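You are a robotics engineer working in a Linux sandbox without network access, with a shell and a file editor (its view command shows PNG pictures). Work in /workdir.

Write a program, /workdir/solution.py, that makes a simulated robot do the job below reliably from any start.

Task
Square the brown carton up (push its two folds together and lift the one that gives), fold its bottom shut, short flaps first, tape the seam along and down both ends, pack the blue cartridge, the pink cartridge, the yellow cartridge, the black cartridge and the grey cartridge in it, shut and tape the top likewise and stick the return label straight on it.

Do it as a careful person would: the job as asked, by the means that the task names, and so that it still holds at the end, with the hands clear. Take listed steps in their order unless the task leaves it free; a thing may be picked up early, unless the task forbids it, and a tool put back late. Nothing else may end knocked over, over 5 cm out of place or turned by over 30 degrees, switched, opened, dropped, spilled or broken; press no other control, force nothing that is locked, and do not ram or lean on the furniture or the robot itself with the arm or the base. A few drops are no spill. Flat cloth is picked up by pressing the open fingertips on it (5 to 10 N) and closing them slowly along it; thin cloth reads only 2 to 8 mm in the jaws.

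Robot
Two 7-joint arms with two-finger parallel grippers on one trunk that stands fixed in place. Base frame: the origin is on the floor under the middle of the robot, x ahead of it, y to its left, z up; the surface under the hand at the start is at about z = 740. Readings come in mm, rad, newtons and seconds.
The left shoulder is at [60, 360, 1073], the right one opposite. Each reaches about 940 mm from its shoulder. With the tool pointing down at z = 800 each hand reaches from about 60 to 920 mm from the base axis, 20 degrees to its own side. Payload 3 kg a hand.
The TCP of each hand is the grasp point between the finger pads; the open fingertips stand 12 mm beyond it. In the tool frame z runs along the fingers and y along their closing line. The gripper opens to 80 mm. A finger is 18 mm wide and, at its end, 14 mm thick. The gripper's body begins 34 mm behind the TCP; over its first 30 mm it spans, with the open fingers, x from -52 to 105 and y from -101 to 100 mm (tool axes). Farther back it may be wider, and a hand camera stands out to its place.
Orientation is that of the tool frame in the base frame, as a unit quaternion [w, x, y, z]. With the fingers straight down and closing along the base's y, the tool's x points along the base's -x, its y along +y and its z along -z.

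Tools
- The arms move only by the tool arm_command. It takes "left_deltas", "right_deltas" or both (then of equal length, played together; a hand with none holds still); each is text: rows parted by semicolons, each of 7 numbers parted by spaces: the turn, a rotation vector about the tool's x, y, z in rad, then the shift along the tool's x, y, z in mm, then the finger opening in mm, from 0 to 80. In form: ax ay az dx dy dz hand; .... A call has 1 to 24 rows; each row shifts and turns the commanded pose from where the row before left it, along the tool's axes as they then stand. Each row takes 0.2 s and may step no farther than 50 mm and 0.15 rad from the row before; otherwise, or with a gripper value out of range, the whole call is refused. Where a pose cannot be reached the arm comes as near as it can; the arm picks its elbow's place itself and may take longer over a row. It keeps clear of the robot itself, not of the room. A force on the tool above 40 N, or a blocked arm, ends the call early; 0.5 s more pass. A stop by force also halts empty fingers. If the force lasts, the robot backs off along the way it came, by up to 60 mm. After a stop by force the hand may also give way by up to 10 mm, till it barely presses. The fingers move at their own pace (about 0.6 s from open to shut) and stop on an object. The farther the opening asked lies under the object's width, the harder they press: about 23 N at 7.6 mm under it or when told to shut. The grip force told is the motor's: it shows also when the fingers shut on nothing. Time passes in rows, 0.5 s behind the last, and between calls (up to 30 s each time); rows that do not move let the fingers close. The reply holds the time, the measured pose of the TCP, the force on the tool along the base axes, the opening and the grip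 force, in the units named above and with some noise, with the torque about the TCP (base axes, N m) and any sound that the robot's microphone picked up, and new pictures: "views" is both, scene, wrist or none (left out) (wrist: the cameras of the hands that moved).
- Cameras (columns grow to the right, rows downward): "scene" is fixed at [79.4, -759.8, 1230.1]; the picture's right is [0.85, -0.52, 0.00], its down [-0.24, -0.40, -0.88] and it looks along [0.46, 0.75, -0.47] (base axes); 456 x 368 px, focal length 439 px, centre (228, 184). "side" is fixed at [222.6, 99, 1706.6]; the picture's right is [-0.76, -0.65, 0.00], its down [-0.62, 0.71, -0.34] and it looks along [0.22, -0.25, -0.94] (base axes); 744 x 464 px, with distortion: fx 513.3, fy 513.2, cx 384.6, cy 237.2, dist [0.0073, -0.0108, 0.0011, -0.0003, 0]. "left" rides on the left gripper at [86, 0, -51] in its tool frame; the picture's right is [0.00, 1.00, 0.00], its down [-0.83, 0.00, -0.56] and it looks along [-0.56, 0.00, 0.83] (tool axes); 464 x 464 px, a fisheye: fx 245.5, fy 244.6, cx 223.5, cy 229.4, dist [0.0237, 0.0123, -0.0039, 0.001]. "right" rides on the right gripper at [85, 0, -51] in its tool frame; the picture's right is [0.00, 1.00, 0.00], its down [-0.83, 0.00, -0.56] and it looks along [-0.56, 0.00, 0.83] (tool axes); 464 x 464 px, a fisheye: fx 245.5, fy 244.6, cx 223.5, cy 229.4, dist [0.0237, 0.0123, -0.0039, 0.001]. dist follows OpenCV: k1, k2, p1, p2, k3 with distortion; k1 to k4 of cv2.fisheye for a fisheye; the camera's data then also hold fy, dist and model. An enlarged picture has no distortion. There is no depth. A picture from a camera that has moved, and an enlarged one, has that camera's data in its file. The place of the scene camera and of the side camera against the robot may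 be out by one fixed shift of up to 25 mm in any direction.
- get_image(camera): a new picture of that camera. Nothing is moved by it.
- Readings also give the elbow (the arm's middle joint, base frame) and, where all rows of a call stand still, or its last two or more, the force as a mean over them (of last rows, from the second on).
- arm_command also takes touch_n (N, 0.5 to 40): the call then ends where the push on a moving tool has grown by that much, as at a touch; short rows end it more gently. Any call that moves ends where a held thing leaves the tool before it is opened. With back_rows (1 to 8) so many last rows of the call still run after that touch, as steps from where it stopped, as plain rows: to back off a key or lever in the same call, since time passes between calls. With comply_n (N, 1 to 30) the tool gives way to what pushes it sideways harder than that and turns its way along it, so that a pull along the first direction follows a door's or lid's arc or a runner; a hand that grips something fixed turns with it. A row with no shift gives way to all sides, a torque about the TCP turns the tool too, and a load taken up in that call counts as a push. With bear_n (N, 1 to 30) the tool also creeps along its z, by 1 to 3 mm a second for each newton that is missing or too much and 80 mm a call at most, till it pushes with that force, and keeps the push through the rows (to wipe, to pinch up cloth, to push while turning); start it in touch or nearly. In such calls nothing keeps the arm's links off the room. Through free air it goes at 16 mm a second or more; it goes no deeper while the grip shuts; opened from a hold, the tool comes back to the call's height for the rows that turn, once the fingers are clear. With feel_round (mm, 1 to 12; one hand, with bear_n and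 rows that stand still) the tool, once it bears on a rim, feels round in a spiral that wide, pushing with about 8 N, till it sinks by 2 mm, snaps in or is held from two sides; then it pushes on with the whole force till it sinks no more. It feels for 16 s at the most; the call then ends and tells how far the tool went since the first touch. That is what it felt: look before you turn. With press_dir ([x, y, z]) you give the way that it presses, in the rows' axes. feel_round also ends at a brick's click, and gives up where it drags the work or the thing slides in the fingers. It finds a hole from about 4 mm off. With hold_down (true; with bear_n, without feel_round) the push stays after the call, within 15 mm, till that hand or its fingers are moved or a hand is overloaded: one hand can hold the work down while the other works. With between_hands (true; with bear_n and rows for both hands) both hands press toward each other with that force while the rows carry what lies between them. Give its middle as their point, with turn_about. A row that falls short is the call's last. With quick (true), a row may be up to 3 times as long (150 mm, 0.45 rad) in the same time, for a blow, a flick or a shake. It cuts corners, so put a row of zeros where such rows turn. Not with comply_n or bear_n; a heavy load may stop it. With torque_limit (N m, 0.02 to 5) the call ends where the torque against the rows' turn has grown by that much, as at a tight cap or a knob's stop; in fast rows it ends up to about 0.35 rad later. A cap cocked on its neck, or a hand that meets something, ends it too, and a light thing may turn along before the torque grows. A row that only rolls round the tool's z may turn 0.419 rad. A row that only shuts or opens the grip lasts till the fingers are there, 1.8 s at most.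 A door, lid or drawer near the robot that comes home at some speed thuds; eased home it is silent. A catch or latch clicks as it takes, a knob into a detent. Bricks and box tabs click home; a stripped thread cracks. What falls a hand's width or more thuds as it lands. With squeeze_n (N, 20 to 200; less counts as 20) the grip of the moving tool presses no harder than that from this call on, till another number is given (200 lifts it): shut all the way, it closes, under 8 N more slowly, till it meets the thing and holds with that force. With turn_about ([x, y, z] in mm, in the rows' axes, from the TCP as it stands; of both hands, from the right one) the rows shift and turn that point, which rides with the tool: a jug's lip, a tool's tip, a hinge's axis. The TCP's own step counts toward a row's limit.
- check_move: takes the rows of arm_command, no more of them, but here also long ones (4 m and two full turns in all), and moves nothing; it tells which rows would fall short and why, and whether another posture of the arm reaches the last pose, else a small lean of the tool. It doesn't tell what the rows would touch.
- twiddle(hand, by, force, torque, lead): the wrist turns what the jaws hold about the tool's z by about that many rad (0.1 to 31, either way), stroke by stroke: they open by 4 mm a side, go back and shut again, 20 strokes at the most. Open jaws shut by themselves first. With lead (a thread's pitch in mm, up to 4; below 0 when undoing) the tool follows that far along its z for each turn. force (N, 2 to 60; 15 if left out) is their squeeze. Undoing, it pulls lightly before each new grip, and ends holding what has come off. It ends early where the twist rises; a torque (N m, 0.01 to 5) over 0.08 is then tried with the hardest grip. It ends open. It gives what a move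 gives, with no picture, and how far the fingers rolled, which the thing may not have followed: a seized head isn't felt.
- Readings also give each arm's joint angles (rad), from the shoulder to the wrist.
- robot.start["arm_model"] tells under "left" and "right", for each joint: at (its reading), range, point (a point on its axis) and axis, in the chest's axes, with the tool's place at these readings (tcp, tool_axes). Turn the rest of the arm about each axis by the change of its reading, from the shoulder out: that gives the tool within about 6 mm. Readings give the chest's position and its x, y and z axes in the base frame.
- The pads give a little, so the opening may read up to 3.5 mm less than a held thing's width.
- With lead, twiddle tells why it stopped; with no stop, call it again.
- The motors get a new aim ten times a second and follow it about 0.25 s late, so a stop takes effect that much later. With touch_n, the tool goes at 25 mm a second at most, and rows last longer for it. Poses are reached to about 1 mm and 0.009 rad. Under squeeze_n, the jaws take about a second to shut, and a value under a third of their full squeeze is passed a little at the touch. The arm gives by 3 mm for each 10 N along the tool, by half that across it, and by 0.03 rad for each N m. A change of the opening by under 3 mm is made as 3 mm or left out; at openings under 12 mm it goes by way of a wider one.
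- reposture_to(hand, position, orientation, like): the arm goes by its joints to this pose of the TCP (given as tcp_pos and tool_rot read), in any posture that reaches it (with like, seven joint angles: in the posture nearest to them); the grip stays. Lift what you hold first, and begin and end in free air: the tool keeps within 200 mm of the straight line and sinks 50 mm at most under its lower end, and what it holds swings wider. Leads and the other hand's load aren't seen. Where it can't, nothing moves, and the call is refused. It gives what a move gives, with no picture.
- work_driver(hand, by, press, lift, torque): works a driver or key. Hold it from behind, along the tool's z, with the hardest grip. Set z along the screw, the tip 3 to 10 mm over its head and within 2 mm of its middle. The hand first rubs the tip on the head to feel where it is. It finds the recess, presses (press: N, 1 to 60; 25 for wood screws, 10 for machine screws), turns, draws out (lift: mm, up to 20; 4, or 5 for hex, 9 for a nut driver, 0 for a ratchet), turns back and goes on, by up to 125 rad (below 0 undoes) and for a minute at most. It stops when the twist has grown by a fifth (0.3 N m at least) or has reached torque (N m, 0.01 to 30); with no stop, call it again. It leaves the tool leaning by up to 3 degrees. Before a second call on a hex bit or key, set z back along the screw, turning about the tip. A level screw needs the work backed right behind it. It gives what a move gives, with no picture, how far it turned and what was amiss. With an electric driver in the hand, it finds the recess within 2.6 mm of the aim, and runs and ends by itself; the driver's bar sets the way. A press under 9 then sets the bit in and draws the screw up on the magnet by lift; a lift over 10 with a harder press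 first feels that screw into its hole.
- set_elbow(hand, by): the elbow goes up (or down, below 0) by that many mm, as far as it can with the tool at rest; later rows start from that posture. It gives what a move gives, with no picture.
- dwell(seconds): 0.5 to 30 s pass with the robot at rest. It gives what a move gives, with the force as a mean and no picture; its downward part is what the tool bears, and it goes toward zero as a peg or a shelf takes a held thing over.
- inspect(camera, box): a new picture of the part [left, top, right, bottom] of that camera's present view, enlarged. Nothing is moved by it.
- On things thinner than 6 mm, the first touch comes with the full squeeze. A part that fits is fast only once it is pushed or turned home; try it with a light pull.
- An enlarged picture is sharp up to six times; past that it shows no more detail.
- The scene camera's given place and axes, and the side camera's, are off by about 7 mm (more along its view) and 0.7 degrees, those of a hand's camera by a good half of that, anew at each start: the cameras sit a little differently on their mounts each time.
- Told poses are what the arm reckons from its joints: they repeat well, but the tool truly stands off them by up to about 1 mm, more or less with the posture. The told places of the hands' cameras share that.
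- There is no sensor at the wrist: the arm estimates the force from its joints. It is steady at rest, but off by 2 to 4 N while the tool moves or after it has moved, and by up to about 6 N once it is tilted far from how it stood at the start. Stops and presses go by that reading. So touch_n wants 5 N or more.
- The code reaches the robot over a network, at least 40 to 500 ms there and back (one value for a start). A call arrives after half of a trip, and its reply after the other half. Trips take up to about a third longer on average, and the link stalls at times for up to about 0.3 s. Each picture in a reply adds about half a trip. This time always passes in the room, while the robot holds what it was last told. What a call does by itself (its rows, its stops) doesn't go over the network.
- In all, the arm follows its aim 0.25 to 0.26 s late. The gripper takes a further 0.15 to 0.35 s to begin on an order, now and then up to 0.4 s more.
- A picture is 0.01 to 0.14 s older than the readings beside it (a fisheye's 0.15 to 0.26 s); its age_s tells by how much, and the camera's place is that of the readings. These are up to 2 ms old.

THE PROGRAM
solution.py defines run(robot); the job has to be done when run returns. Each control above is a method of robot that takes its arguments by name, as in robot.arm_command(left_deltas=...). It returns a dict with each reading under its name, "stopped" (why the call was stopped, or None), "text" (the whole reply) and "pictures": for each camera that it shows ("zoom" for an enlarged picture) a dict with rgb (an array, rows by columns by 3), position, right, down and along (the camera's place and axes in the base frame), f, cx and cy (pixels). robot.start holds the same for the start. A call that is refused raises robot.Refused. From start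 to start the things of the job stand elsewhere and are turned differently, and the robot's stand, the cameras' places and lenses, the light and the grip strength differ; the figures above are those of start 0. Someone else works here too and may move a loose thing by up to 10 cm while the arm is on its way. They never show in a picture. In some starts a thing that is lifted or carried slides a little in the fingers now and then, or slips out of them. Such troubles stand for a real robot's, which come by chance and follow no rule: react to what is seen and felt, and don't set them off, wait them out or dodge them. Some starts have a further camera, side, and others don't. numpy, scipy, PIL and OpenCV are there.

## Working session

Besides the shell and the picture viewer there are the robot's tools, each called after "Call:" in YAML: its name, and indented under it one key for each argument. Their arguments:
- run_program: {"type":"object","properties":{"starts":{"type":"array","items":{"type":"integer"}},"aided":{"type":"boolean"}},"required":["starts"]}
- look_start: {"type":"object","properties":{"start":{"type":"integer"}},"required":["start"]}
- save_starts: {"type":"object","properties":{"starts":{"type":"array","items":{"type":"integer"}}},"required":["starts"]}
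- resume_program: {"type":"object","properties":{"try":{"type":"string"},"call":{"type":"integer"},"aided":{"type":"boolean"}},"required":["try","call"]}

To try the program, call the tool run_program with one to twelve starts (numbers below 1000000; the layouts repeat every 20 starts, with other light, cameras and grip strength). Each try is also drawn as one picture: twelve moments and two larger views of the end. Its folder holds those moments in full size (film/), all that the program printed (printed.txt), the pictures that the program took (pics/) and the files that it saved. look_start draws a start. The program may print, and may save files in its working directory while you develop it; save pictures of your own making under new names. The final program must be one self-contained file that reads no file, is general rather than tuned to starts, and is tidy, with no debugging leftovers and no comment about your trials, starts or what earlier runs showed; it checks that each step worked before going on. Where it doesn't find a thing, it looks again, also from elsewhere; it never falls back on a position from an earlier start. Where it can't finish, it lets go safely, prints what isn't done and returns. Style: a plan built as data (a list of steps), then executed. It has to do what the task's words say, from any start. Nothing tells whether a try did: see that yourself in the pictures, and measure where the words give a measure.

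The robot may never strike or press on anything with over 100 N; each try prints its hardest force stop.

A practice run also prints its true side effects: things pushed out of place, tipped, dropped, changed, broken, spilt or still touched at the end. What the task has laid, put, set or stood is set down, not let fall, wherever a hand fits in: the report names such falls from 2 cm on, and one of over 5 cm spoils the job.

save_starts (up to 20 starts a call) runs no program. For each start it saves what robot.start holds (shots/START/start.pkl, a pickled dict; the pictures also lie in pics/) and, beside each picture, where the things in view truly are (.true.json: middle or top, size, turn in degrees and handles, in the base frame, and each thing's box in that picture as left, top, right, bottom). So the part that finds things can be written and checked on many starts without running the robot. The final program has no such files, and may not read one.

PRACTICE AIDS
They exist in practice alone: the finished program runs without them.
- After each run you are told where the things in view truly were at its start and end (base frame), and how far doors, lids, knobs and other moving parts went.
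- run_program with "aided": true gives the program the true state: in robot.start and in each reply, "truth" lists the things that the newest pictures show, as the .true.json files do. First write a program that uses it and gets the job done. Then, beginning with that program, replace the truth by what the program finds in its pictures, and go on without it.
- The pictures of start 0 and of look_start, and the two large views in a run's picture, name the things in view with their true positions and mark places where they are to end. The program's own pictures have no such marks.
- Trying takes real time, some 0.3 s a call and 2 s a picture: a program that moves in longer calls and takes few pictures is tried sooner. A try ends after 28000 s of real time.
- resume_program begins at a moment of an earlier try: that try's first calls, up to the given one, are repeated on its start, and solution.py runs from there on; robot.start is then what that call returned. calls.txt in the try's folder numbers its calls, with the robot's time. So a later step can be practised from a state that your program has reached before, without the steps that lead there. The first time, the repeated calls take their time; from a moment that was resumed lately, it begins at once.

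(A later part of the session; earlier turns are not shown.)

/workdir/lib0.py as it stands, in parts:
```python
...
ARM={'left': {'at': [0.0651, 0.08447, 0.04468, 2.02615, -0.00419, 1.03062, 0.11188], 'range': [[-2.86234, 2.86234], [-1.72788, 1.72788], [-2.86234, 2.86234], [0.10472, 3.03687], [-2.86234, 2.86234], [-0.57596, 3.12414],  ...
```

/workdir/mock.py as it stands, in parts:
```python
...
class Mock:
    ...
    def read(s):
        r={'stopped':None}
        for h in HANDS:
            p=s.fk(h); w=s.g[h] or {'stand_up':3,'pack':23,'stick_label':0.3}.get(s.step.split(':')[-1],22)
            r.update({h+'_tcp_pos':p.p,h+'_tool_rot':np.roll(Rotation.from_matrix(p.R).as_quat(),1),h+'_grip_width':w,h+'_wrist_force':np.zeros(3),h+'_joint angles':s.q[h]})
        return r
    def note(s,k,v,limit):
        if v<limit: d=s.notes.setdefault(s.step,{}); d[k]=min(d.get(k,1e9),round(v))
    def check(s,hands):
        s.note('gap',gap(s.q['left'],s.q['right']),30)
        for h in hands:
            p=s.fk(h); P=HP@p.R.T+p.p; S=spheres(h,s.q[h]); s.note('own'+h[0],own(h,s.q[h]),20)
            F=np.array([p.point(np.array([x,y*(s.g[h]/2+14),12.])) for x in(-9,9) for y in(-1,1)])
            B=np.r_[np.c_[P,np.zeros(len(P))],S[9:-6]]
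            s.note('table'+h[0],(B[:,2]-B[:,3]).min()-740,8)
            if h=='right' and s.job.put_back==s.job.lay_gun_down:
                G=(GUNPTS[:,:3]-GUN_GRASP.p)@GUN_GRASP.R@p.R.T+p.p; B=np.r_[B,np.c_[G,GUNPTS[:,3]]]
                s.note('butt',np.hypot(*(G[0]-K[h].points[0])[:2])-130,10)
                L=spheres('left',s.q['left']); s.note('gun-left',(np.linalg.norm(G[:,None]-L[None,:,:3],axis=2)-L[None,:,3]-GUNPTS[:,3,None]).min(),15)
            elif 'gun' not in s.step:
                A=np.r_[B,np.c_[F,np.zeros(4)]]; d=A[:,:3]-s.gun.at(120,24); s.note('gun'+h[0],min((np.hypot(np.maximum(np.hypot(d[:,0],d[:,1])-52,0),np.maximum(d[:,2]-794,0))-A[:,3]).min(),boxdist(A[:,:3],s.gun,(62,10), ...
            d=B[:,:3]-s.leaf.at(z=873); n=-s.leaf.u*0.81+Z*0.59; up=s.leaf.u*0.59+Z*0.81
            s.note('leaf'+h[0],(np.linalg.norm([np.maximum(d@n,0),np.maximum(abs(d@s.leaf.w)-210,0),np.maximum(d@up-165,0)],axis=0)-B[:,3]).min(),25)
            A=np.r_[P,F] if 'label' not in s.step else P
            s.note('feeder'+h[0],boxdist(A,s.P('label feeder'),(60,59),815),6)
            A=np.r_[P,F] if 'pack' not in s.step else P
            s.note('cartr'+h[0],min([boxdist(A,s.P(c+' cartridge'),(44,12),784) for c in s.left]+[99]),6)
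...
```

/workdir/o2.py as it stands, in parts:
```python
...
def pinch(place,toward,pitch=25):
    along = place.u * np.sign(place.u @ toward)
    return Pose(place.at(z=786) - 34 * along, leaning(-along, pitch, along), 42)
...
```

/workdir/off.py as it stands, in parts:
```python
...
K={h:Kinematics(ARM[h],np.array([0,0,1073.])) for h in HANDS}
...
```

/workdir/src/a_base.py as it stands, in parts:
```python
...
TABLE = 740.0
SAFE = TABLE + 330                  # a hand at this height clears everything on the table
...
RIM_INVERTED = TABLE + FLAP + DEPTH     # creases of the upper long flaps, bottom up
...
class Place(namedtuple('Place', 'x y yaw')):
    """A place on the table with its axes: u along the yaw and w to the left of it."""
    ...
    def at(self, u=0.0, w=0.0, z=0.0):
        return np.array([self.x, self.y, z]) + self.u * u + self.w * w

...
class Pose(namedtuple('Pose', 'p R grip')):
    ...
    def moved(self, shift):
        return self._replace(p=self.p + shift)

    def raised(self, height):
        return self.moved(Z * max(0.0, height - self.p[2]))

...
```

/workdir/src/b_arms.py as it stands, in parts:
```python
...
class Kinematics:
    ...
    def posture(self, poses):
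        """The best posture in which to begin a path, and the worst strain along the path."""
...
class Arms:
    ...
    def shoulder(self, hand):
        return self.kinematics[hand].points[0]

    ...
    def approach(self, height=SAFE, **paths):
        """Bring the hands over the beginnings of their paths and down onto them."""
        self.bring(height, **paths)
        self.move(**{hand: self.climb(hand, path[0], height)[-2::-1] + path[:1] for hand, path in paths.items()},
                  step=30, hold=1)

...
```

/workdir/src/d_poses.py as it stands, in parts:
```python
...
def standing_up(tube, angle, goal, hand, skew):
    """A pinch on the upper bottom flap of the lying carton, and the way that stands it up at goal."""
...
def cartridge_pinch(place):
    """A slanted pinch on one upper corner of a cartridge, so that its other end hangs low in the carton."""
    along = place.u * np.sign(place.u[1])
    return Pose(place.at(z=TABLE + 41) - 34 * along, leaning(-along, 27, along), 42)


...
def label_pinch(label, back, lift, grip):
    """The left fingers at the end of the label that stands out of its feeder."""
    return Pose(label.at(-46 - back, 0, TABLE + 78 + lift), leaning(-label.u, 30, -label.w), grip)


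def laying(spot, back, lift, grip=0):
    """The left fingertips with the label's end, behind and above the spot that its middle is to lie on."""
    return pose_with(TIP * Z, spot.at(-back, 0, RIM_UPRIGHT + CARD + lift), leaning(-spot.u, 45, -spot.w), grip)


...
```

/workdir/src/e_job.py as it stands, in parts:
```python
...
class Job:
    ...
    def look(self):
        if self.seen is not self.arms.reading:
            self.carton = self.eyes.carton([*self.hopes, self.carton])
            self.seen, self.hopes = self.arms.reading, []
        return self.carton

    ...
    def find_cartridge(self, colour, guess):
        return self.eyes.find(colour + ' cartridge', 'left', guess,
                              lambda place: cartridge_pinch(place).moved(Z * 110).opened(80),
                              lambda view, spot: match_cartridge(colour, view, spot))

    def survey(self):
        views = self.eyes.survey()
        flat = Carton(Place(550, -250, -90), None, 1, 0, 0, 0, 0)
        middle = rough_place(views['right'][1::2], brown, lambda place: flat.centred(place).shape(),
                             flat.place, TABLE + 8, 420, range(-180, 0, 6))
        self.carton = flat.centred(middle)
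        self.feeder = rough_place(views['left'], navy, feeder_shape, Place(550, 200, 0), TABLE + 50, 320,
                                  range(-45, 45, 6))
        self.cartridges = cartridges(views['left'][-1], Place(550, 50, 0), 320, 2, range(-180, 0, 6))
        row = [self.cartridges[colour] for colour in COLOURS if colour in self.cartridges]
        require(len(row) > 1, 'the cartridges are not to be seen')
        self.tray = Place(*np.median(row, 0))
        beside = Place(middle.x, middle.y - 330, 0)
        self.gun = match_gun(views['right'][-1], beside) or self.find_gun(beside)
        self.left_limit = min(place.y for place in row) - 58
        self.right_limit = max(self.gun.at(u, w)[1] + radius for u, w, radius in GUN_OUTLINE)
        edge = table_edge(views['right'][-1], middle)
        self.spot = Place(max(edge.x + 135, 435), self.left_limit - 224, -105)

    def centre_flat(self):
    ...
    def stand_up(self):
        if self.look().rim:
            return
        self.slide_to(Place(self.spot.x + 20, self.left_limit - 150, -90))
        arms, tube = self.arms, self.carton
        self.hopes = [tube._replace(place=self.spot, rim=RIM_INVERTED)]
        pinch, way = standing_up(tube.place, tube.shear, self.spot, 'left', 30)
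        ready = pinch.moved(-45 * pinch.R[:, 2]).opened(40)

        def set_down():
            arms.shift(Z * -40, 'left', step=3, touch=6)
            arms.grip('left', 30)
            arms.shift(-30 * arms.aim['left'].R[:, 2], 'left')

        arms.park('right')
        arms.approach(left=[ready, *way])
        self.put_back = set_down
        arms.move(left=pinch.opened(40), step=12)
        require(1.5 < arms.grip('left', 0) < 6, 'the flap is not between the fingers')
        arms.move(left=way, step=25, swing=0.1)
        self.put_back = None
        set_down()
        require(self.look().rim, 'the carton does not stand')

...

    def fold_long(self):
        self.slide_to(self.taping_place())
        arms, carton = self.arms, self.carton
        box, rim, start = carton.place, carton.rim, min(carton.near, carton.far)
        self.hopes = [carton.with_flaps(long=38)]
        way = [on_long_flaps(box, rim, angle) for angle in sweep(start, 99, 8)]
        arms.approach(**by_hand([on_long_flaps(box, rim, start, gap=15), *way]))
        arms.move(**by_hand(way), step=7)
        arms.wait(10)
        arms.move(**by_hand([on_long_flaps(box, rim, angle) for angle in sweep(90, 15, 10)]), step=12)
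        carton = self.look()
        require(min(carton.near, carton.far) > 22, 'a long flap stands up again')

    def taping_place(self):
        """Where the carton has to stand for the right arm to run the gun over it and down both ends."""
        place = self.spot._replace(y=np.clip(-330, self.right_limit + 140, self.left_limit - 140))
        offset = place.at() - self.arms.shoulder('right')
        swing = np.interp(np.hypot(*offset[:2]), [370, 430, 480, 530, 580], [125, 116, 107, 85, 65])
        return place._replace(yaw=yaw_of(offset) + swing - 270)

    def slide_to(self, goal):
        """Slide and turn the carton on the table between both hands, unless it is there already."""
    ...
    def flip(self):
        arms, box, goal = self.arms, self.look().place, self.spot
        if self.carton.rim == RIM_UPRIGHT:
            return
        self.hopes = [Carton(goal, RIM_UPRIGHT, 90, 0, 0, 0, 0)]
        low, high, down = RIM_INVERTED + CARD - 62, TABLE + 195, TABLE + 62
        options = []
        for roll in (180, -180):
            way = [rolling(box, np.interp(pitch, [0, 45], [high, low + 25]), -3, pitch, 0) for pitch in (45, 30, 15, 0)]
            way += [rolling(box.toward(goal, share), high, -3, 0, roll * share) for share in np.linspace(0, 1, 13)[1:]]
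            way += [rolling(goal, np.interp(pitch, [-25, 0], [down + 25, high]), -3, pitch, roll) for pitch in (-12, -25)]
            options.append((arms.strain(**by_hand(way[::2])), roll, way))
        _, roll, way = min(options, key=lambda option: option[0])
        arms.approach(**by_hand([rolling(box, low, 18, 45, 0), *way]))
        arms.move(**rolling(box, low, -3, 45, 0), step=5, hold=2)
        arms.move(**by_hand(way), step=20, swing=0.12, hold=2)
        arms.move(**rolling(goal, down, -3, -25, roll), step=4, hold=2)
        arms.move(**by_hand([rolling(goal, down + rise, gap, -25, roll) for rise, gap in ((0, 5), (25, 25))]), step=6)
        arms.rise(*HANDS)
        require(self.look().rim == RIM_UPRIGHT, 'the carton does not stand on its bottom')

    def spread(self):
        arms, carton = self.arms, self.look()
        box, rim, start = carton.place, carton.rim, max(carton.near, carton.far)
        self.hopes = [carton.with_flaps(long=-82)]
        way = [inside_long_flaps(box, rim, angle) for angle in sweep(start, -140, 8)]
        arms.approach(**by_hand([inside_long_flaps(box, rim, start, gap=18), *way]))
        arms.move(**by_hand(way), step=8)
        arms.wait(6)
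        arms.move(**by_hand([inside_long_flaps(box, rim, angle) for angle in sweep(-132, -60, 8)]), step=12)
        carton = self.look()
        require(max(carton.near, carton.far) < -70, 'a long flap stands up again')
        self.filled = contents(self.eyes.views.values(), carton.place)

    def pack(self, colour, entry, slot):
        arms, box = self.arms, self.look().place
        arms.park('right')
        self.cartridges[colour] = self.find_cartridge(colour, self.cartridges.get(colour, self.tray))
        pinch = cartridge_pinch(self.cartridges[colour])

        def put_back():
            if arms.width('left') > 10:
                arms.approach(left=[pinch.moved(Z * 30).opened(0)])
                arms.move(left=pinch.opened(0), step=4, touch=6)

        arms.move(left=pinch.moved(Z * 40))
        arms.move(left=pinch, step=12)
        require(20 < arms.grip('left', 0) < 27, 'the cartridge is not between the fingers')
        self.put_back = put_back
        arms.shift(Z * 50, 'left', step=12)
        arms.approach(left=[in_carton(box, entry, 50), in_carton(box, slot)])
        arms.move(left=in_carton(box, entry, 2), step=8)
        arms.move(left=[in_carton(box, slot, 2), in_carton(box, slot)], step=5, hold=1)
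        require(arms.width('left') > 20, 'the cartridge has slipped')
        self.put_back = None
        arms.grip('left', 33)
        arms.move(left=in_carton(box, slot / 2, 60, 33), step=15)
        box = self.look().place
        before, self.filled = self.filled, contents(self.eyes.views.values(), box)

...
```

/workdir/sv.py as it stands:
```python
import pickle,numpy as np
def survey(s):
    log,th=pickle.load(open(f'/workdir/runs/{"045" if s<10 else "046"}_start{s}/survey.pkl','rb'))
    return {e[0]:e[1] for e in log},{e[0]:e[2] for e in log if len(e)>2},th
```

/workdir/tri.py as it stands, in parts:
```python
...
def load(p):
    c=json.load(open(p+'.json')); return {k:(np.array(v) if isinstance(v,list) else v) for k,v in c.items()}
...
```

```bash
cd /workdir && time python3 mock.py 2>&1 | cut -c1-420
```

```text
0 edge 246 spot 435 -213 gap 475 t172 FAIL 4:stand_up there is no way for the left hand 
    0:survey nol_gap=1 | 3:overfold tablel=7 | 4:stand_up nol_reach=6
1 edge 249 spot 435 -311 gap 511 t754 FAIL 19:fold_long the right hand fell short of its pose 
    0:survey nol_gap=1 | 1:centre_flat nol_gap=1 | 2:square gunr=7 | 3:overfold tablel=7 | 8:tape gun-left=15 | 10:check_tape nol_gap=1 | 12:spread nor_gap=2 | 19:fold_long limitr=2 shortr=-7
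3 edge 445 spot 580 -242 gap 504 t186 FAIL 4:stand_up the left hand fell short of its pose 
    0:survey nol_gap=1 | 3:overfold tablel=7 | 4:stand_up limitl=2 shortl=-120
2 edge 296 spot 435 -268 gap 460 t756 FAIL 19:fold_long the right hand fell short of its pose 
    0:survey nol_gap=1 | 1:centre_flat nor_gap=2 | 3:overfold tablel=7 | 8:tape gun-left=15 | 10:check_tape nol_gap=1 | 12:spread nor_gap=2 | 19:fold_long limitr=2 shortr=-8
4 edge 348 spot 483 -215 gap 514 t179 FAIL 4:stand_up there is no way for the left hand 
    0:survey nol_gap=1 | 3:overfold tablel=7 | 4:stand_up nol_reach=7
5 edge 297 spot 435 -351 gap 502 t548 FAIL 13:pack the left hand fell short of its pose 
    0:survey nol_gap=1 | 1:centre_flat nol_gap=1 | 3:overfold tablel=7 | 8:tape gun-left=15 | 10:check_tape nol_gap=1 | 12:spread nor_gap=2 | 13:pack shortl=-25
6 edge 348 spot 483 -277 gap 454 t752 FAIL 19:fold_long the left hand fell short of its pose 
    0:survey nol_gap=1 | 2:square gunr=5 | 3:overfold tablel=7 | 8:tape gun-left=15 | 10:check_tape nol_gap=1 | 12:spread nor_gap=2 | 19:fold_long shortl=-31
7 edge 346 spot 481 -279 gap 442 t753 FAIL 19:fold_long the left hand fell short of its pose 
    0:survey nol_gap=1 | 1:centre_flat gunr=0 | 2:square gunr=0 | 3:overfold tablel=7 | 8:tape gun-left=15 | 10:check_tape nol_gap=1 | 12:spread nor_gap=2 | 17:pack leafl=24 | 19:fold_long shortl=-26
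8 edge 250 spot 435 -290 gap 480 t756 FAIL 19:fold_long the right hand fell short of its pose 
    0:survey nol_gap=1 | 1:centre_flat nor_gap=2 box-edge=-17 limitr=8 | 2:square gunr=7 | 3:overfold tablel=7 | 8:tape gun-left=15 | 10:check_tape nol_gap=1 | 12:spread nor_gap=2 | 19:fold_long limitr=2 shortr=-7
9 edge 297 spot 435 -252 gap 474 t755 FAIL 19:fold_long the right hand fell short of its pose 
    0:survey nol_gap=1 | 3:overfold tablel=7 | 8:tape gun-left=15 | 10:check_tape nol_gap=1 | 12:spread nor_gap=2 | 17:pack leafl=17 | 19:fold_long limitr=2 shortr=-8
10 edge 252 spot 435 -270 gap 472 t754 FAIL 19:fold_long the right hand fell short of its pose 
    0:survey nol_gap=1 | 3:overfold tablel=7 | 8:tape gun-left=15 | 10:check_tape nol_gap=1 | 12:spread nor_gap=2 | 19:fold_long limitr=2 shortr=-7
11 edge 299 spot 435 -307 gap 480 t756 FAIL 19:fold_long the right hand fell short of its pose 
    0:survey nol_gap=1 | 1:centre_flat nor_gap=2 box-tray=4 box-edge=-6 | 3:overfold tablel=7 | 8:tape gun-left=15 | 10:check_tape nol_gap=1 | 12:spread nor_gap=2 | 19:fold_long limitr=2 shortr=-7
13 edge 247 spot 435 -157 gap 500 t173 FAIL 4:stand_up there is no way for the left hand 
    0:survey nol_gap=1 | 2:square gunr=7 | 3:overfold tablel=7 | 4:stand_up nol_reach=6
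12 edge 245 spot 435 -277 gap 497 t754 FAIL 19:fold_long the right hand fell short of its pose 
    0:survey nol_gap=1 | 1:centre_flat cartrl=3 | 2:square gunr=7 | 3:overfold tablel=7 | 8:tape gun-left=15 | 10:check_tape nol_gap=1 | 12:spread nor_gap=2 | 17:pack leafl=16 | 19:fold_long limitr=2 shortr=-7
14 edge 349 spot 484 -248 gap 475 t185 FAIL 4:stand_up the left hand fell short of its pose 
    0:survey nol_gap=1 | 1:centre_flat cartrl=3 | 3:overfold tablel=7 | 4:stand_up limitl=2 shortl=-152
16 edge 442 spot 577 -260 gap 482 t186 FAIL 4:stand_up the left hand fell short of its pose 
    0:survey nol_gap=1 | 3:overfold tablel=7 | 4:stand_up limitl=2 shortl=-95
17 edge 349 spot 484 -252 gap 475 t186 FAIL 4:stand_up the left hand fell short of its pose 
    0:survey nol_gap=1 | 3:overfold tablel=7 | 4:stand_up limitl=2 shortl=-154
15 edge 245 spot 435 -299 gap 501 t756 FAIL 19:fold_long the right hand fell short of its pose 
    0:survey nol_gap=1 | 1:centre_flat nor_gap=2 | 2:square gunr=7 | 3:overfold tablel=7 | 8:tape gun-left=15 | 10:check_tape nol_gap=1 | 12:spread nor_gap=2 | 19:fold_long limitr=2 shortr=-7
19 edge 250 spot 435 -214 gap 473 t186 FAIL 4:stand_up the left hand fell short of its pose 
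    0:survey nol_gap=1 | 3:overfold tablel=7 | 4:stand_up shortl=-200 limitl=2
18 edge 297 spot 435 -240 gap 439 t1070  
    0:survey nol_gap=1 | 1:centre_flat box-gun=7 | 2:square gunr=0 | 3:overfold tablel=7 | 8:tape gun-left=15 | 12:spread nor_gap=2 | 19:fold_long limitr=2 shortr=-86 | 21:tape gun-left=15 | 24:stick_label limitr=7
real	1m12.579s
user	2m16.338s
sys	0m0.268s
```

```bash
cd /workdir && cat off.py | head -60; cat > scan1.py <<'E'
import os
os.environ['OMP_NUM_THREADS']='1'
import off,numpy as np
from off import spheres,gap,own,K,ARM
exec(''.join(open('/workdir/src/%s.py'%n).read()+'\n' for n in('a_base','b_arms','c_eyes','d_poses')))
np.set_printoptions(precision=2,suppress=True,linewidth=200)
for yaw in(-90,-105,-120):
 for skew in(15,30):
  print('yaw',yaw,'skew',skew)
  for x in(435,455,500,550,600):
    out=[]
    for y in(-200,-240,-280,-320,-360):
        t=Place(x,y,yaw); pinch,way=standing_up(t,85,Place(x-20,y,-105),'left',skew)
        path=[pinch.moved(-45*pinch.R[:,2]).moved(Z*170),pinch.moved(-45*pinch.R[:,2]),pinch]+way[::2]
        q,s=K['left'].posture(path); out.append('%5.1f'%s)
    print('  ',x,*out)
E
python3 scan1.py
```

```text
import sys,pickle,numpy as np
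src=''.join(open('/workdir/src/%s.py'%n).read() for n in('a_base','b_arms','d_poses'))
exec(src)
from lib0 import ARM
np.set_printoptions(precision=2,suppress=True,linewidth=200)
K={h:Kinematics(ARM[h],np.array([0,0,1073.])) for h in HANDS}
def spheres(h,q):
    p,R,pts,ax=K[h].forward(np.array([q],float)); p,R,pts,ax=p[0],R[0],pts[0],ax[0]
    fore=pts[4]-ax[4]*np.sign(ax[4]@(pts[4]-pts[3]))*384
    chain=[(pts[0]-Z*300,75),(pts[0],75),(pts[2],68),(pts[3],72),(fore,68),((fore+pts[4])/2,62),(pts[4],62),(pts[6],52),(p-100*R[:,2],45)]
    out=[]
    for (a,r),(b,r2) in zip(chain,chain[1:]):
        for t in np.linspace(0,1,max(2,int(np.linalg.norm(b-a)/40))): out.append([*(a+(b-a)*t),r+(r2-r)*t])
    for y in(-75,-37,0,37,75): out.append([*(p+R@[0,y,-65]),28])
    out.append([*(p+R@[85,0,-62]),20])
    return np.array(out)
def gap(ql,qr):
    a,b=spheres('left',ql),spheres('right',qr)
    d=np.linalg.norm(a[:,None,:3]-b[None,:,:3],axis=2)-a[:,None,3]-b[None,:,3]
    return d.min()
def own(h,q):
    a=spheres(h,q); c=a[:9]; w=a[-12:]
    return (np.linalg.norm(c[:,None,:3]-w[None,:,:3],axis=2)-c[:,None,3]-w[None,:,3]).min()
def track(h,path):
    q,c=K[h].posture(path); qs=[]; q=q[None]
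    for p in path: q,_=K[h].solve(p,q,16); qs.append(q[0])
    return qs,c
def pair(paths):
    t={h:track(h,paths[h]) for h in paths}; n=max(len(t[h][0]) for h in t)
    g=min(gap(t['left'][0][min(i,len(t['left'][0])-1)],t['right'][0][min(i,len(t['right'][0])-1)]) for i in range(n)) if len(t)>1 else 999
    return [round(float(t[h][1]),1) for h in t],int(g),int(min(own(h,q) for h in t for q in t[h][0]))
if __name__=='__main__':
    print(gap([1.253, 0.972, -0.017, 0.963, -0.602, 1.557, -0.995],[0.204, 0.778, -0.086, 1.182, 1.344, 2.178, 1.515]))
    from sv import survey
    for s in range(20):
        th=survey(s)[2]; g=th.get('green tape gun'); t=th.get('cartridge tray'); lf=th.get('carton leaflet')
        cs=[th[c+' cartridge'] for c in('blue','pink','yellow','black','grey')]
        yl=min(c['centre'][1] for c in cs)-58
        if g:
            P=Place(*g['centre'][:2],g['yaw']).shifted(-84.7,-17); yr=max(P.at(120,25)[1]+52,P.at(-61,10)[1],P.at(223,-32)[1]+12)
        else: yr=np.nan
        print(s,'tray',int(yl),'gun',round(yr),'mid',round((yl+yr)/2),'gap',round(yl-yr)) if g else print(s,'tray',yl)
yaw -90 skew 15
   435   0.0   0.0   0.0   0.0   0.0
   455   0.0   0.0   0.0   0.0   1.1
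   500   0.0   0.0   0.0   0.2  11.4
   550   0.0   0.0   1.9  12.4  22.6
   600   0.0   6.1  14.5  24.4  31.5
yaw -90 skew 30
   435   7.6   0.1   0.1   0.0   0.0
   455  10.9   0.1   0.1   0.0   0.0
   500  17.6   0.1   0.1   0.0   0.4
   550  24.0  12.0   3.3   2.9  12.6
   600  27.8  15.3   8.9  15.2  25.6
yaw -105 skew 15
   435   0.1   0.0   0.0   0.0   0.0
   455   0.1   0.0   0.0   0.0   1.3
   500   0.1   0.1   0.0   0.2  11.2
   550   0.2   0.1   1.9  12.1  22.3
   600   0.4   6.6  14.3  24.2  31.4
yaw -105 skew 30
   435  54.4  41.4   0.4   0.3   0.2
   455  65.8  46.0   0.5   0.3  19.7
   500  74.9   0.9   0.7  35.1   0.4
   550  15.6   8.0   1.0   2.9  12.6
   600  24.6  16.8   9.3  15.1  40.8
yaw -120 skew 15
   435   0.8   0.6   0.5   0.4   0.3
   455   1.0   0.7   0.6   0.4   1.1
   500   6.5   1.0   0.8   0.7  11.1
   550  19.0  11.5   4.7  12.0  22.8
   600  29.8  22.1  14.9  24.2  31.4
yaw -120 skew 30
   435  82.4  32.2  25.9  20.5  15.6
   455  77.8  37.7  31.2  25.5  20.3
   500  57.4  49.3  42.3  36.2  30.7
   550  65.1  60.8  53.6  47.3  41.5
   600  55.8  50.7  51.5  52.1  51.8
```

```bash
cd /workdir && python3 - <<'E'
import re
p='src/e_job.py'; s=open(p).read()
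s=s.replace("""        self.spot = Place(max(edge.x + 135, 435), self.left_limit - 224, -105)
""","""        self.spot = Place(max(edge.x + 135, 435), self.left_limit - np.clip(self.left_limit + 280, 150, 224), -105)
""")
s=s.replace("""        self.slide_to(Place(self.spot.x + 20, self.left_limit - 150, -90))
        arms, tube = self.arms, self.carton
        self.hopes = [tube._replace(place=self.spot, rim=RIM_INVERTED)]
        pinch, way = standing_up(tube.place, tube.shear, self.spot, 'left', 30)
""","""        self.slide_to(Place(self.spot.x, min(-210, self.left_limit - 140), -90))
        arms, tube = self.arms, self.carton
        goal = self.spot if self.spot.x < 520 else tube.middle
        self.hopes = [tube._replace(place=goal, rim=RIM_INVERTED)]
        pinch, way = standing_up(tube.place, tube.shear, goal, 'left', 20)
""")
s=s.replace("""    def fold_long(self):
        self.slide_to(self.taping_place())""","""    def fold_long(self):
        self.slide_to(self.spot)""")
s=s.replace("arms, box, goal = self.arms, self.look().place, self.spot\n","arms, box, goal = self.arms, self.look().place, self.spot._replace(y=self.left_limit - 224)\n")
s=s.replace("""    def spread(self):
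        arms, carton = self.arms, self.look()
""","""    def spread(self):
        self.slide_to(self.spot)
        arms, carton = self.arms, self.carton
""")
open(p,'w').write(s)
E
time python3 mock.py 2>&1 | cut -c1-420 | sed 's/0:survey nol_gap=1 | //; s/3:overfold tablel=7 | //; s/[0-9]*:tape gun-left=15 | //g'
```

```text
0 edge 246 spot 435 -213 gap 475 t1072  
    12:spread nor_gap=2 | 21:tape gun-left=15
1 edge 249 spot 435 -280 gap 511 t1094  
    1:centre_flat nol_gap=1 | 2:square gunr=7 | 10:check_tape nol_gap=1 | 12:spread nol_gap=1 nor_gap=2 | 23:check_tape nol_gap=1 | 24:stick_label limitr=7
3 edge 445 spot 580 -242 gap 504 t566 FAIL 13:pack the left hand fell short of its pose 
    12:spread nor_gap=2 | 13:pack shortl=-24 limitl=5
2 edge 296 spot 435 -268 gap 460 t1073  
    1:centre_flat nor_gap=2 | 10:check_tape nol_gap=1 | 12:spread nor_gap=2 | 23:check_tape nol_gap=1 | 24:stick_label limitr=7
4 edge 348 spot 483 -215 gap 514 t1078  
    12:spread nor_gap=2 | 20:take_gun box-edge=-1 | 23:check_tape box-edge=-1 | 24:stick_label limitl=2
5 edge 297 spot 435 -280 gap 502 t1097  
    1:centre_flat nol_gap=1 | 10:check_tape nol_gap=1 | 12:spread nol_gap=1 nor_gap=2 | 23:check_tape nol_gap=1 | 24:stick_label limitr=7
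6 edge 348 spot 483 -277 gap 454 t1072  
    2:square gunr=5 | 10:check_tape nol_gap=1 | 12:spread nor_gap=2 | 20:take_gun box-edge=-1 | 23:check_tape box-edge=-1 nol_gap=1
7 edge 346 spot 481 -279 gap 442 t1072  
    1:centre_flat gunr=0 | 2:square gunr=0 | 10:check_tape nol_gap=1 | 12:spread nor_gap=2 | 17:pack leafl=24 | 20:take_gun box-edge=-1 | 23:check_tape box-edge=-1 nol_gap=1
8 edge 250 spot 435 -280 gap 480 t1072  
    1:centre_flat nor_gap=2 box-edge=-17 limitr=8 | 2:square gunr=7 | 10:check_tape nol_gap=1 | 12:spread nor_gap=2 | 19:fold_long leafr=24 | 21:tape gun-left=15 leafr=16 | 23:check_tape nol_gap=1 | 24:stick_label limitl=7 limitr=7
9 edge 297 spot 435 -252 gap 474 t1072  
    10:check_tape nol_gap=1 | 12:spread nor_gap=2 | 17:pack leafl=17 | 23:check_tape nol_gap=1 | 24:stick_label limitr=7
10 edge 252 spot 435 -270 gap 472 t1070  
    10:check_tape nol_gap=1 | 12:spread nor_gap=2 | 23:check_tape nol_gap=1 | 24:stick_label shortl=-66 limitl=2 limitr=7
11 edge 299 spot 435 -280 gap 480 t1098  
    1:centre_flat nor_gap=2 box-tray=4 box-edge=-6 | 10:check_tape nol_gap=1 | 12:spread nol_gap=1 nor_gap=2 | 20:take_gun box-edge=0 | 23:check_tape box-edge=0 nol_gap=1 | 24:stick_label limitr=7
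12 edge 245 spot 435 -277 gap 497 t1070  
    1:centre_flat cartrl=3 | 2:square gunr=7 | 10:check_tape nol_gap=1 | 12:spread nor_gap=2 | 17:pack leafl=16 | 23:check_tape nol_gap=1 | 24:stick_label limitr=7
13 edge 247 spot 435 -157 gap 500 t1076  
    2:square gunr=7 | 5:fold_short limitr=8 | 12:spread nor_gap=2 | 21:tape gun-left=15 leafr=20 | 24:stick_label shortl=-93 limitl=2
14 edge 349 spot 484 -248 gap 475 t1071  
    1:centre_flat cartrl=3 | 10:check_tape nol_gap=1 | 12:spread nor_gap=2 | 20:take_gun box-edge=-1 | 23:check_tape box-edge=-1 nol_gap=1
15 edge 245 spot 435 -280 gap 501 t1072  
    1:centre_flat nor_gap=2 | 2:square gunr=7 | 10:check_tape nol_gap=1 | 12:spread nor_gap=2 | 23:check_tape nol_gap=1 | 24:stick_label limitr=7
16 edge 442 spot 577 -260 gap 482 t566 FAIL 13:pack the left hand fell short of its pose 
    12:spread nor_gap=2 | 13:pack shortl=-32
17 edge 349 spot 484 -252 gap 475 t1069  
    10:check_tape nol_gap=1 | 12:spread nor_gap=2 | 20:take_gun box-edge=-1 | 23:check_tape box-edge=-1 nol_gap=1
18 edge 297 spot 435 -240 gap 439 t1069  
    1:centre_flat box-gun=7 | 2:square gunr=0 | 12:spread nor_gap=2 | 24:stick_label limitr=7
19 edge 250 spot 435 -214 gap 473 t1071  
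    12:spread nor_gap=2 | 24:stick_label limitl=2 shortl=-52
real	2m14.060s
user	4m15.766s
sys	0m0.273s
```

```bash
cd /workdir && python3 - <<'E'
p='src/e_job.py'; s=open(p).read()
s=s.replace("""        self.spot = Place(max(edge.x + 135, 435), self.left_limit - np.clip(self.left_limit + 280, 150, 224), -105)
""","""        x, shoulder = max(edge.x + 135, 435), self.arms.shoulder('left')
        farthest = shoulder[1] - np.sqrt(750 ** 2 - (x - shoulder[0]) ** 2)
        self.spot = Place(x, np.clip(farthest, self.left_limit - 224, self.left_limit - 150), -105)
""")
s=s.replace("""        goal = self.spot if self.spot.x < 520 else tube.middle
        self.hopes = [tube._replace(place=goal, rim=RIM_INVERTED)]
        pinch, way = standing_up(tube.place, tube.shear, goal, 'left', 20)
""","""        self.hopes = [tube._replace(place=self.spot, rim=RIM_INVERTED)]
        pinch, way = standing_up(tube.place, tube.shear, self.spot, 'left', 20)
""")
open(p,'w').write(s)
p='mock.py'; s=open(p).read()
s=s.replace("""        if v<limit: d=s.notes.setdefault(s.step,{}); d[k]=min(d.get(k,1e9),round(v))""","""        if v<limit:
            if k[:5] in('short','limit'):
                import traceback; k+='@%d'%[f.lineno-JOB0 for f in traceback.extract_stack() if f.name==s.step.split(':')[1]][0]
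            d=s.notes.setdefault(s.step,{}); d[k]=min(d.get(k,1e9),round(v))""")
s=s.replace("np.set_printoptions(precision=2,suppress=True,linewidth=200)\n","np.set_printoptions(precision=2,suppress=True,linewidth=200)\nJOB0=sum(open('/workdir/src/%s.py'%n).read().count('\\n')+1 for n in('a_base','b_arms','c_eyes','d_poses'))\n")
open(p,'w').write(s)
E
time python3 mock.py 3 16 4 10 13 19 1 8 2>&1 | cut -c1-420 | sed 's/0:survey nol_gap=1 | //; s/3:overfold tablel=7 | //; s/[0-9]*:tape gun-left=15 | //g'; grep -n "" src/e_job.py | sed -n '325,360p'
```

```text
3 edge 445 spot 580 -179 gap 504 t666 FAIL 16:pack the left hand fell short of its pose 
    6:fold_long nol_gap=1 | 10:check_tape nol_gap=1 | 12:spread nor_gap=2 | 16:pack shortl@319=-4 shortl@320=-11
16 edge 442 spot 577 -186 gap 482 t701 FAIL 17:pack the left hand fell short of its pose 
    6:fold_long nol_gap=1 | 10:check_tape nol_gap=1 | 12:spread nol_gap=1 nor_gap=2 | 17:pack shortl@319=-35
4 edge 348 spot 483 -215 gap 514 t1078  
    12:spread nor_gap=2 | 20:take_gun box-edge=-1 | 23:check_tape box-edge=-1 | 24:stick_label limitl@340=7 limitl@345=2
10 edge 252 spot 435 -270 gap 472 t1070  
    10:check_tape nol_gap=1 | 12:spread nor_gap=2 | 23:check_tape nol_gap=1 | 24:stick_label shortl@340=-66 limitl@340=2 limitl@345=2 limitr@356=7
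13 edge 247 spot 435 -157 gap 500 t1076  
    2:square gunr=7 | 5:fold_short limitr@151=8 | 12:spread nor_gap=2 | 21:tape gun-left=15 leafr=20 | 24:stick_label shortl@340=-93 limitl@340=2 limitl@343=6 limitl@345=3
19 edge 250 spot 435 -214 gap 473 t1071  
    12:spread nor_gap=2 | 24:stick_label limitl@340=2 shortl@340=-52 limitl@345=2
1 edge 249 spot 435 -289 gap 511 t1070  
    1:centre_flat nol_gap=1 | 2:square gunr=7 | 10:check_tape nol_gap=1 | 12:spread nor_gap=2 | 23:check_tape nol_gap=1 | 24:stick_label limitr@356=7
8 edge 250 spot 435 -289 gap 480 t1072  
    1:centre_flat nor_gap=2 box-edge=-17 limitr@69=8 | 2:square gunr=7 | 10:check_tape nol_gap=1 | 12:spread nor_gap=2 | 19:fold_long leafr=24 | 21:tape gun-left=15 leafr=16 | 23:check_tape nol_gap=1 | 24:stick_label limitl@340=7 limitr@356=7
325:        arms.move(left=in_carton(box, entry, 2), step=8)
326:        arms.move(left=[in_carton(box, slot, 2), in_carton(box, slot)], step=5, hold=1)
327:        require(arms.width('left') > 20, 'the cartridge has slipped')
328:        self.put_back = None
329:        arms.grip('left', 33)
330:        arms.move(left=in_carton(box, slot / 2, 60, 33), step=15)
331:        box = self.look().place
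332:        before, self.filled = self.filled, contents(self.eyes.views.values(), box)
333:
334:    def stick_label(self):
335:        arms, spot = self.arms, self.look().place.shifted(w=-44)
336:        arms.park('right')
337:        label = self.eyes.find('label', 'left', self.feeder.shifted(-33), lambda place: looking(place, 125, 275),
338:                               match_label)
339:        pinch = [label_pinch(label, *way) for way in ((19, 22, 40), (0, 0, 40), (-2, 3, 25), (-3, 7, 12), (-3, 13, 0))]
340:        arms.approach(left=pinch)
341:        arms.move(left=pinch[1], step=8, hold=1)
342:        arms.move(left=pinch[2:], hold=5)
343:        arms.move(left=[label_pinch(label, -10, 42, 0), label_pinch(label, -30, 107, 0)], step=5, hold=2)
344:        arc = [laying(spot, np.sqrt(92 ** 2 - lift ** 2) - 50, lift) for lift in (72, 62, 50, 40, 30, 20, 12)]
345:        arms.approach(left=[laying(spot, 20, 95), *arc])
346:        arms.move(left=arc, step=5, hold=2)
347:        arms.approach(TABLE + 260, right=[dabbing(spot, 30, 20), dabbing(spot, -48, 0)])
348:        arms.move(right=dabbing(spot, 30, -4), step=4, hold=2)
349:        arms.move(left=laying(spot, 42, 14, 8), step=2, hold=5)
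350:        arms.move(left=[laying(spot, 60, 14, 8), laying(spot, 80, 40, 8)], step=3, hold=2)
351:        arms.move(left=laying(spot, 160, 200, 8))
352:        arms.shift(Z * 12, 'right')
353:        for grip, rows in ((10, (36, 14, -8, -30, -50)), (40, (-50, -30, -8, 14, 36))):
354:            arms.move(right=[dabbing(spot, u, lift, grip) for u in rows for lift in (8, -4, -4, -4, 8)], step=8)
355:        arms.park('left')
356:        view = self.eyes.look(right=looking(spot.shifted(yaw=105), 30, 330))['right']
357:        label = match_label(view, spot, RIM_UPRIGHT + CARD)
358:        require(label and label.near(spot, 25, 8), 'the label does not lie straight on the carton')
359:
360:    def finish(self):
real	0m50.885s
user	1m39.811s
sys	0m0.161s
```

```bash
cd /workdir && cat > scan2.py <<'E'
import os
os.environ['OMP_NUM_THREADS']='1'
import off,numpy as np,pickle
from off import spheres,gap,own,K,ARM
exec(''.join(open('/workdir/src/%s.py'%n).read()+'\n' for n in('a_base','b_arms','c_eyes','d_poses')))
np.set_printoptions(precision=2,suppress=True,linewidth=200)
for s in range(20):
    th,g,e=pickle.load(open('v/layout%d.pkl'%s,'rb'))
    P=lambda n,dy=0:Place(*th[n]['centre'][:2],th[n]['yaw']+dy)
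    c=P('grey cartridge'); l=P('return label',90); b=P('blue cartridge')
    pinch=cartridge_pinch(c)
    pin=[label_pinch(l, *way) for way in ((19, 22, 40), (0, 0, 40))]
    q,st=K['left'].posture([pin[0].raised(SAFE),*pin])
    print(s,'blue %.0f %.0f grey %.0f %.0f %.0f'%(*b[:2],*c),'st %.1f'%K['left'].posture([pinch.moved(Z*110),pinch])[1],'label %.0f %.0f %.0f'%l,'st %.1f'%st,q, 'low %.1f'%K['left'].posture(pin)[1],K['left'].posture(pin)[0])
print(K['left'].low,K['left'].high)
E
python3 scan2.py
```

```text
0 blue 345 84 grey 568 69 -96 st 0.0 label 496 255 -25 st 0.6 [-0.45 -0.89  0.65  2.85  1.02  0.77  0.6 ] low 0.3 [ 0.69  0.11 -0.38  2.64  2.49  0.16 -1.01]
1 blue 367 -19 grey 590 -29 -94 st 0.0 label 462 137 12 st 0.2 [ 1.4  -0.66 -0.61  2.67 -1.01  1.02 -3.1 ] low 0.2 [ 0.61  0.11 -0.01  2.66 -1.6   0.37 -2.38]
2 blue 393 29 grey 616 14 -96 st 0.0 label 484 176 8 st 0.8 [ 1.65 -1.01 -0.89  2.69 -1.29  1.29 -3.14] low 0.1 [ 0.48  0.11 -0.05  2.66 -1.85  0.28 -2.34]
3 blue 564 48 grey 788 40 -94 st 15.3 label 646 187 6 st 0.7 [ 1.93 -1.02 -1.28  2.3  -1.49  1.25 -3.36] low 0.0 [ 0.24  0.39 -0.    2.27 -1.62  0.17 -2.79]
4 blue 461 77 grey 684 67 -95 st 0.0 label 536 235 -6 st 1.4 [ 1.48 -1.21 -1.04  2.69 -1.41  1.19 -3.61] low 0.1 [-0.32  0.21  0.47  2.53 -2.39  0.14 -2.34]
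5 blue 394 -69 grey 618 -66 -91 st 0.0 label 452 94 -11 st 0.9 [ 1.88 -1.16 -0.97  2.7  -1.39  1.33 -3.29] low 0.1 [ 0.67  0.14 -0.1   2.61 -2.07  0.2  -2.29]
6 blue 448 23 grey 671 5 -97 st 0.0 label 557 213 -24 st 1.0 [ 0.04 -0.48  0.26  2.73  0.48  0.4   1.06] low 0.1 [ 0.8   0.26 -0.4   2.45  2.34  0.12 -0.72]
7 blue 457 18 grey 681 3 -96 st 0.0 label 565 171 3 st 0.7 [ 1.81 -1.06 -1.12  2.51 -1.45  1.29 -3.3 ] low 0.0 [ 0.33  0.26 -0.01  2.45 -1.87  0.19 -2.52]
8 blue 440 -8 grey 664 -3 -91 st 0.0 label 408 146 -4 st 1.0 [ 1.67 -1.2  -0.77  2.85 -1.25  1.35 -3.22] low 0.4 [ 0.57  0.   -0.01  2.8  -2.06  0.27 -2.21]
9 blue 439 30 grey 663 35 -91 st 0.0 label 482 180 9 st 0.9 [ 1.62 -1.   -0.88  2.69 -1.28  1.28 -3.13] low 0.2 [ 0.48  0.1  -0.05  2.67 -1.84  0.29 -2.34]
10 blue 320 30 grey 543 12 -97 st 0.0 label 404 202 -10 st 2.0 [ 1.37 -1.41 -0.73  2.98 -1.19  1.3  -3.55] low 0.7 [ 0.55 -0.05 -0.15  2.85 -2.53  0.2  -1.99]
11 blue 376 -25 grey 599 -15 -89 st 0.0 label 458 146 -5 st 0.9 [ 1.71 -1.18 -0.91  2.75 -1.35  1.32 -3.29] low 0.2 [ 0.57  0.09 -0.09  2.67 -2.12  0.21 -2.24]
12 blue 389 5 grey 613 15 -90 st 0.0 label 470 183 11 st 0.9 [ 1.55 -0.95 -0.81  2.72 -1.22  1.24 -3.11] low 0.2 [ 0.49  0.08 -0.04  2.7  -1.8   0.31 -2.33]
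13 blue 353 143 grey 576 125 -97 st 0.0 label 417 284 6 st 1.9 [ 1.15 -1.43 -0.67  3.   -1.16  1.34 -3.48] low 0.7 [ 0.22 -0.09 -0.03  2.9  -2.43  0.23 -2.02]
14 blue 462 34 grey 686 37 -91 st 0.0 label 570 178 19 st 0.2 [ 1.3  -0.4  -0.74  2.47 -0.95  0.85 -3.22] low 0.0 [ 0.4   0.26 -0.    2.45 -1.49  0.34 -2.56]
15 blue 343 -17 grey 567 -17 -92 st 0.0 label 408 129 8 st 0.4 [ 1.49 -0.82 -0.56  2.76 -1.02  1.14 -3.06] low 0.3 [ 0.71  0.03 -0.02  2.77 -1.65  0.38 -2.3 ]
16 blue 549 44 grey 772 22 -98 st 11.0 label 620 195 -9 st 0.5 [-0.33 -0.32  0.66  2.55  0.28  0.34  1.54] low 0.0 [ 0.12  0.37  0.04  2.26 -2.16  0.02 -2.56]
17 blue 482 30 grey 705 50 -87 st 0.0 label 532 188 0 st 0.8 [ 1.7  -1.16 -1.04  2.63 -1.44  1.31 -3.36] low 0.0 [ 0.37  0.19 -0.07  2.52 -2.1   0.16 -2.34]
18 blue 570 42 grey 346 50 86 st 0.0 label 513 210 16 st 0.8 [ 1.46 -0.81 -0.84  2.64 -1.19  1.13 -3.14] low 0.1 [ 0.39  0.14 -0.04  2.62 -1.74  0.3  -2.39]
19 blue 345 84 grey 568 68 -96 st 0.0 label 422 231 -5 st 1.9 [ 1.29 -1.39 -0.74  2.97 -1.21  1.29 -3.55] low 0.7 [ 0.43 -0.04 -0.12  2.83 -2.53  0.2  -1.99]
[-2.86 -1.73 -2.86  0.1  -2.86 -0.58 -3.65] [2.86 1.73 2.86 3.04 2.86 3.12 2.08]
```

```bash
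cd /workdir && python3 - <<'E'
p='src/e_job.py'; s=open(p).read()
s=s.replace("""        x, shoulder = max(edge.x + 135, 435), self.arms.shoulder('left')
        farthest = shoulder[1] - np.sqrt(750 ** 2 - (x - shoulder[0]) ** 2)
        self.spot = Place(x, np.clip(farthest, self.left_limit - 224, self.left_limit - 150), -105)
""","""        self.spot = Place(max(edge.x + 135, 435), self.left_limit - 224, -105)
""")
s=s.replace("""        self.hopes = [tube._replace(place=self.spot, rim=RIM_INVERTED)]
        pinch, way = standing_up(tube.place, tube.shear, self.spot, 'left', 20)
""","""        goal = self.spot if self.spot.x < 520 else tube.middle
        self.hopes = [tube._replace(place=goal, rim=RIM_INVERTED)]
        pinch, way = standing_up(tube.place, tube.shear, goal, 'left', 20)
""")
s=s.replace("self.spot._replace(y=self.left_limit - 224)","self.spot")
a=s.index("    def pack("); b=s.index("    def stick_label")
t=s[a:b].replace("'right'","'XX'").replace("'left'","'right'").replace("left=","right=").replace("'XX'","'left'")
s=s[:a]+t+s[b:]
s=s.replace("colour + ' cartridge', 'left'","colour + ' cartridge', 'right'")
s=s.replace("arms.approach(left=pinch)","arms.approach(TABLE + 220, left=pinch)").replace("arms.approach(left=[laying(spot, 20, 95), *arc])","arms.approach(TABLE + 260, left=[laying(spot, 20, 95), *arc])")
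open(p,'w').write(s)
p='mock.py'; s=open(p).read()
s=s.replace("""            A=np.r_[P,F] if 'label' not in s.step else P
""","""            if 'pack' in s.step and p.p[1]>s.job.carton.place.y+130:
                c=s.job.carton.place; d=B[:,:3]-c.at(-113,0,830); s.note('carton'+h[0],(np.linalg.norm([d@c.u,np.maximum(abs(d@c.w)-78,0),np.maximum(abs(d[:,2])-88,0)],axis=0)-B[:,3]).min(),30)
            A=np.r_[P,F] if 'label' not in s.step else P
""")
open(p,'w').write(s)
E
time python3 mock.py 2>&1 | cut -c1-520 | sed 's/0:survey nol_gap=1 | //; s/3:overfold tablel=7 | //; s/[0-9]*:tape gun-left=15 | //g; s/[0-9]*:check_tape nol_gap=1 | //g; s/12:spread nor_gap=2 | //;s/:pack//g'
```

```text
1 edge 249 spot 435 -311 gap 511 t1068  
    1:centre_flat nol_gap=1 | 2:square gunr=7 | 13 cartonr=19 limitr@324=2 limitr@329=6 limitr@330=2 | 14 cartonr=16 nol_gap=1 | 15 cartonr=27 nol_gap=1 | 16 nol_gap=1 | 17 nol_gap=1 | 23:check_tape nol_gap=1
0 edge 246 spot 435 -213 gap 475 t1070  
    13 nol_gap=1 | 14 cartonr=17 nol_gap=1 | 15 cartonr=19 nol_gap=1 | 16 cartonr=30 nor_gap=2 | 17 nol_gap=1 | 21:tape gun-left=15
2 edge 296 spot 435 -268 gap 460 t1071  
    1:centre_flat nor_gap=2 | 13 cartonr=19 nol_gap=1 | 14 cartonr=25 nol_gap=1 | 15 nol_gap=1 | 16 nol_gap=1 | 17 nol_gap=1 | 24:stick_label limitr@355=7
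3 edge 445 spot 580 -242 gap 504 t1105  
    13 cartonr=17 limitr@323=7 | 14 cartonr=22 limitr@323=2 nor_sink=4 | 15 cartonr=21 | 16 cartonr=23 limitr@323=2 | 17 leafr=18 cartonr=24 limitr@323=2 | 21:tape gun-left=15 shortr@239=-3
5 edge 297 spot 435 -351 gap 502 t229 FAIL 6:fold_long there is no way for the right hand 
    1:centre_flat nol_gap=1 | 6:fold_long nor_gap=6
4 edge 348 spot 483 -215 gap 514 t1023 FAIL 24:stick_label there is no way for the left hand 
    13 cartonr=18 nol_gap=1 | 14 cartonr=24 nol_gap=1 | 15 cartonr=29 nol_gap=1 | 16 nol_gap=1 | 17 nol_gap=1 | 20:take_gun box-edge=-1 | 23:check_tape box-edge=-1 | 24:stick_label limitl@340=4 limitl@341=5 nol_reach=2 nol_sink=10
6 edge 348 spot 483 -277 gap 454 t1070  
    2:square gunr=5 | 13 cartonr=22 nol_gap=1 | 14 cartonr=26 nol_gap=1 | 15 nol_gap=1 | 16 nol_gap=1 | 17 nol_gap=1 | 20:take_gun box-edge=-1 | 23:check_tape box-edge=-1 nol_gap=1
7 edge 346 spot 481 -279 gap 442 t1067  
    1:centre_flat gunr=0 | 2:square gunr=0 | 13 cartonr=22 nol_gap=1 | 14 cartonr=27 nol_gap=1 | 15 nol_gap=1 | 16 nol_gap=1 | 17 leafr=24 nol_gap=1 | 20:take_gun box-edge=-1 | 23:check_tape box-edge=-1 nol_gap=1 | 24:stick_label limitl@344=2
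8 edge 250 spot 435 -290 gap 480 t1070  
    1:centre_flat nor_gap=2 box-edge=-17 limitr@67=8 | 2:square gunr=7 | 13 cartonr=17 nol_gap=1 | 14 cartonr=27 nol_gap=1 | 15 nol_gap=1 | 16 nol_gap=1 | 17 nol_gap=1 | 19:fold_long leafr=24 | 21:tape gun-left=15 leafr=16 | 24:stick_label limitl@339=7 limitr@355=7
9 edge 297 spot 435 -252 gap 474 t1070  
    13 cartonr=13 nol_gap=1 | 14 cartonr=26 nol_gap=1 | 15 nol_gap=1 | 16 nol_gap=1 | 17 leafr=17 nol_gap=1 | 24:stick_label limitr@355=7
10 edge 252 spot 435 -270 gap 472 t1070  
    13 nol_gap=1 | 14 cartonr=24 nol_gap=1 | 15 cartonr=15 nol_gap=1 | 16 cartonr=28 nol_gap=1 | 17 nol_gap=1 | 24:stick_label limitr@355=7
11 edge 299 spot 435 -307 gap 480 t1072  
    1:centre_flat nor_gap=2 box-tray=4 box-edge=-6 | 13 cartonr=4 | 14 cartonr=17 nol_gap=1 | 15 nol_gap=1 | 16 nol_gap=1 | 17 nol_gap=1 | 20:take_gun box-edge=0 | 23:check_tape box-edge=0 nol_gap=1 | 24:stick_label limitr@355=8
12 edge 245 spot 435 -277 gap 497 t1068  
    1:centre_flat cartrl=3 | 2:square gunr=7 | 13 cartonr=6 nol_gap=1 | 14 cartonr=17 nol_gap=1 | 15 nol_gap=1 | 16 nol_gap=1 | 17 leafr=16 nol_gap=1 | 24:stick_label limitr@355=7
13 edge 247 spot 435 -157 gap 500 t1088  
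    2:square gunr=7 | 5:fold_short limitr@150=8 | 13 nor_gap=2 nol_gap=1 | 14 nor_gap=2 cartonr=18 gap=27 nol_gap=1 | 15 nor_gap=4 limitr@310=2 cartonr=17 limitr@323=2 | 16 cartonr=25 nor_gap=2 | 17 cartonr=29 nor_gap=2 | 21:tape gun-left=15 leafr=20
14 edge 349 spot 484 -248 gap 475 t1069  
    1:centre_flat cartrl=3 | 13 cartonr=10 nol_gap=1 | 14 cartonr=19 nol_gap=1 | 15 cartonr=29 nol_gap=1 | 16 nol_gap=1 | 17 nol_gap=1 | 20:take_gun box-edge=-1 | 23:check_tape box-edge=-1 nol_gap=1
15 edge 245 spot 435 -299 gap 501 t1070  
    1:centre_flat nor_gap=2 | 2:square gunr=7 | 13 cartonr=21 nol_gap=1 | 14 cartonr=4 nol_gap=1 | 15 cartonr=20 nol_gap=1 | 16 nol_gap=1 | 17 nol_gap=1 | 24:stick_label limitr@355=8
16 edge 442 spot 577 -260 gap 482 t1096  
    13 cartonr=25 | 14 cartonr=29 limitr@323=2 | 15 cartonr=28 | 16 cartonr=28 limitr@323=2 | 17 limitr@323=2 | 19:fold_long nor_gap=2 | 21:tape gun-left=15 shortr@239=-4
17 edge 349 spot 484 -252 gap 475 t1070  
    13 cartonr=11 nol_gap=1 | 14 cartonr=27 nol_gap=1 | 15 nol_gap=1 | 16 nol_gap=1 | 17 nol_gap=1 | 20:take_gun box-edge=-1 | 23:check_tape box-edge=-1 nol_gap=1 | 24:stick_label limitl@344=2
18 edge 297 spot 435 -240 gap 439 t1067  
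    1:centre_flat box-gun=7 | 2:square gunr=0 | 13 nol_gap=1 | 14 cartonr=27 nol_gap=1 | 15 cartonr=14 nol_gap=1 | 16 cartonr=9 nol_gap=1 | 17 cartonr=29 nol_gap=1 | 24:stick_label limitr@355=7
19 edge 250 spot 435 -214 gap 473 t1070  
    13 nol_gap=1 | 14 cartonr=18 nol_gap=1 | 15 cartonr=19 nol_gap=1 | 16 nor_gap=2 | 17 nol_gap=1 | 21:tape gun-left=15
real	2m14.841s
user	4m18.914s
sys	0m0.300s
```

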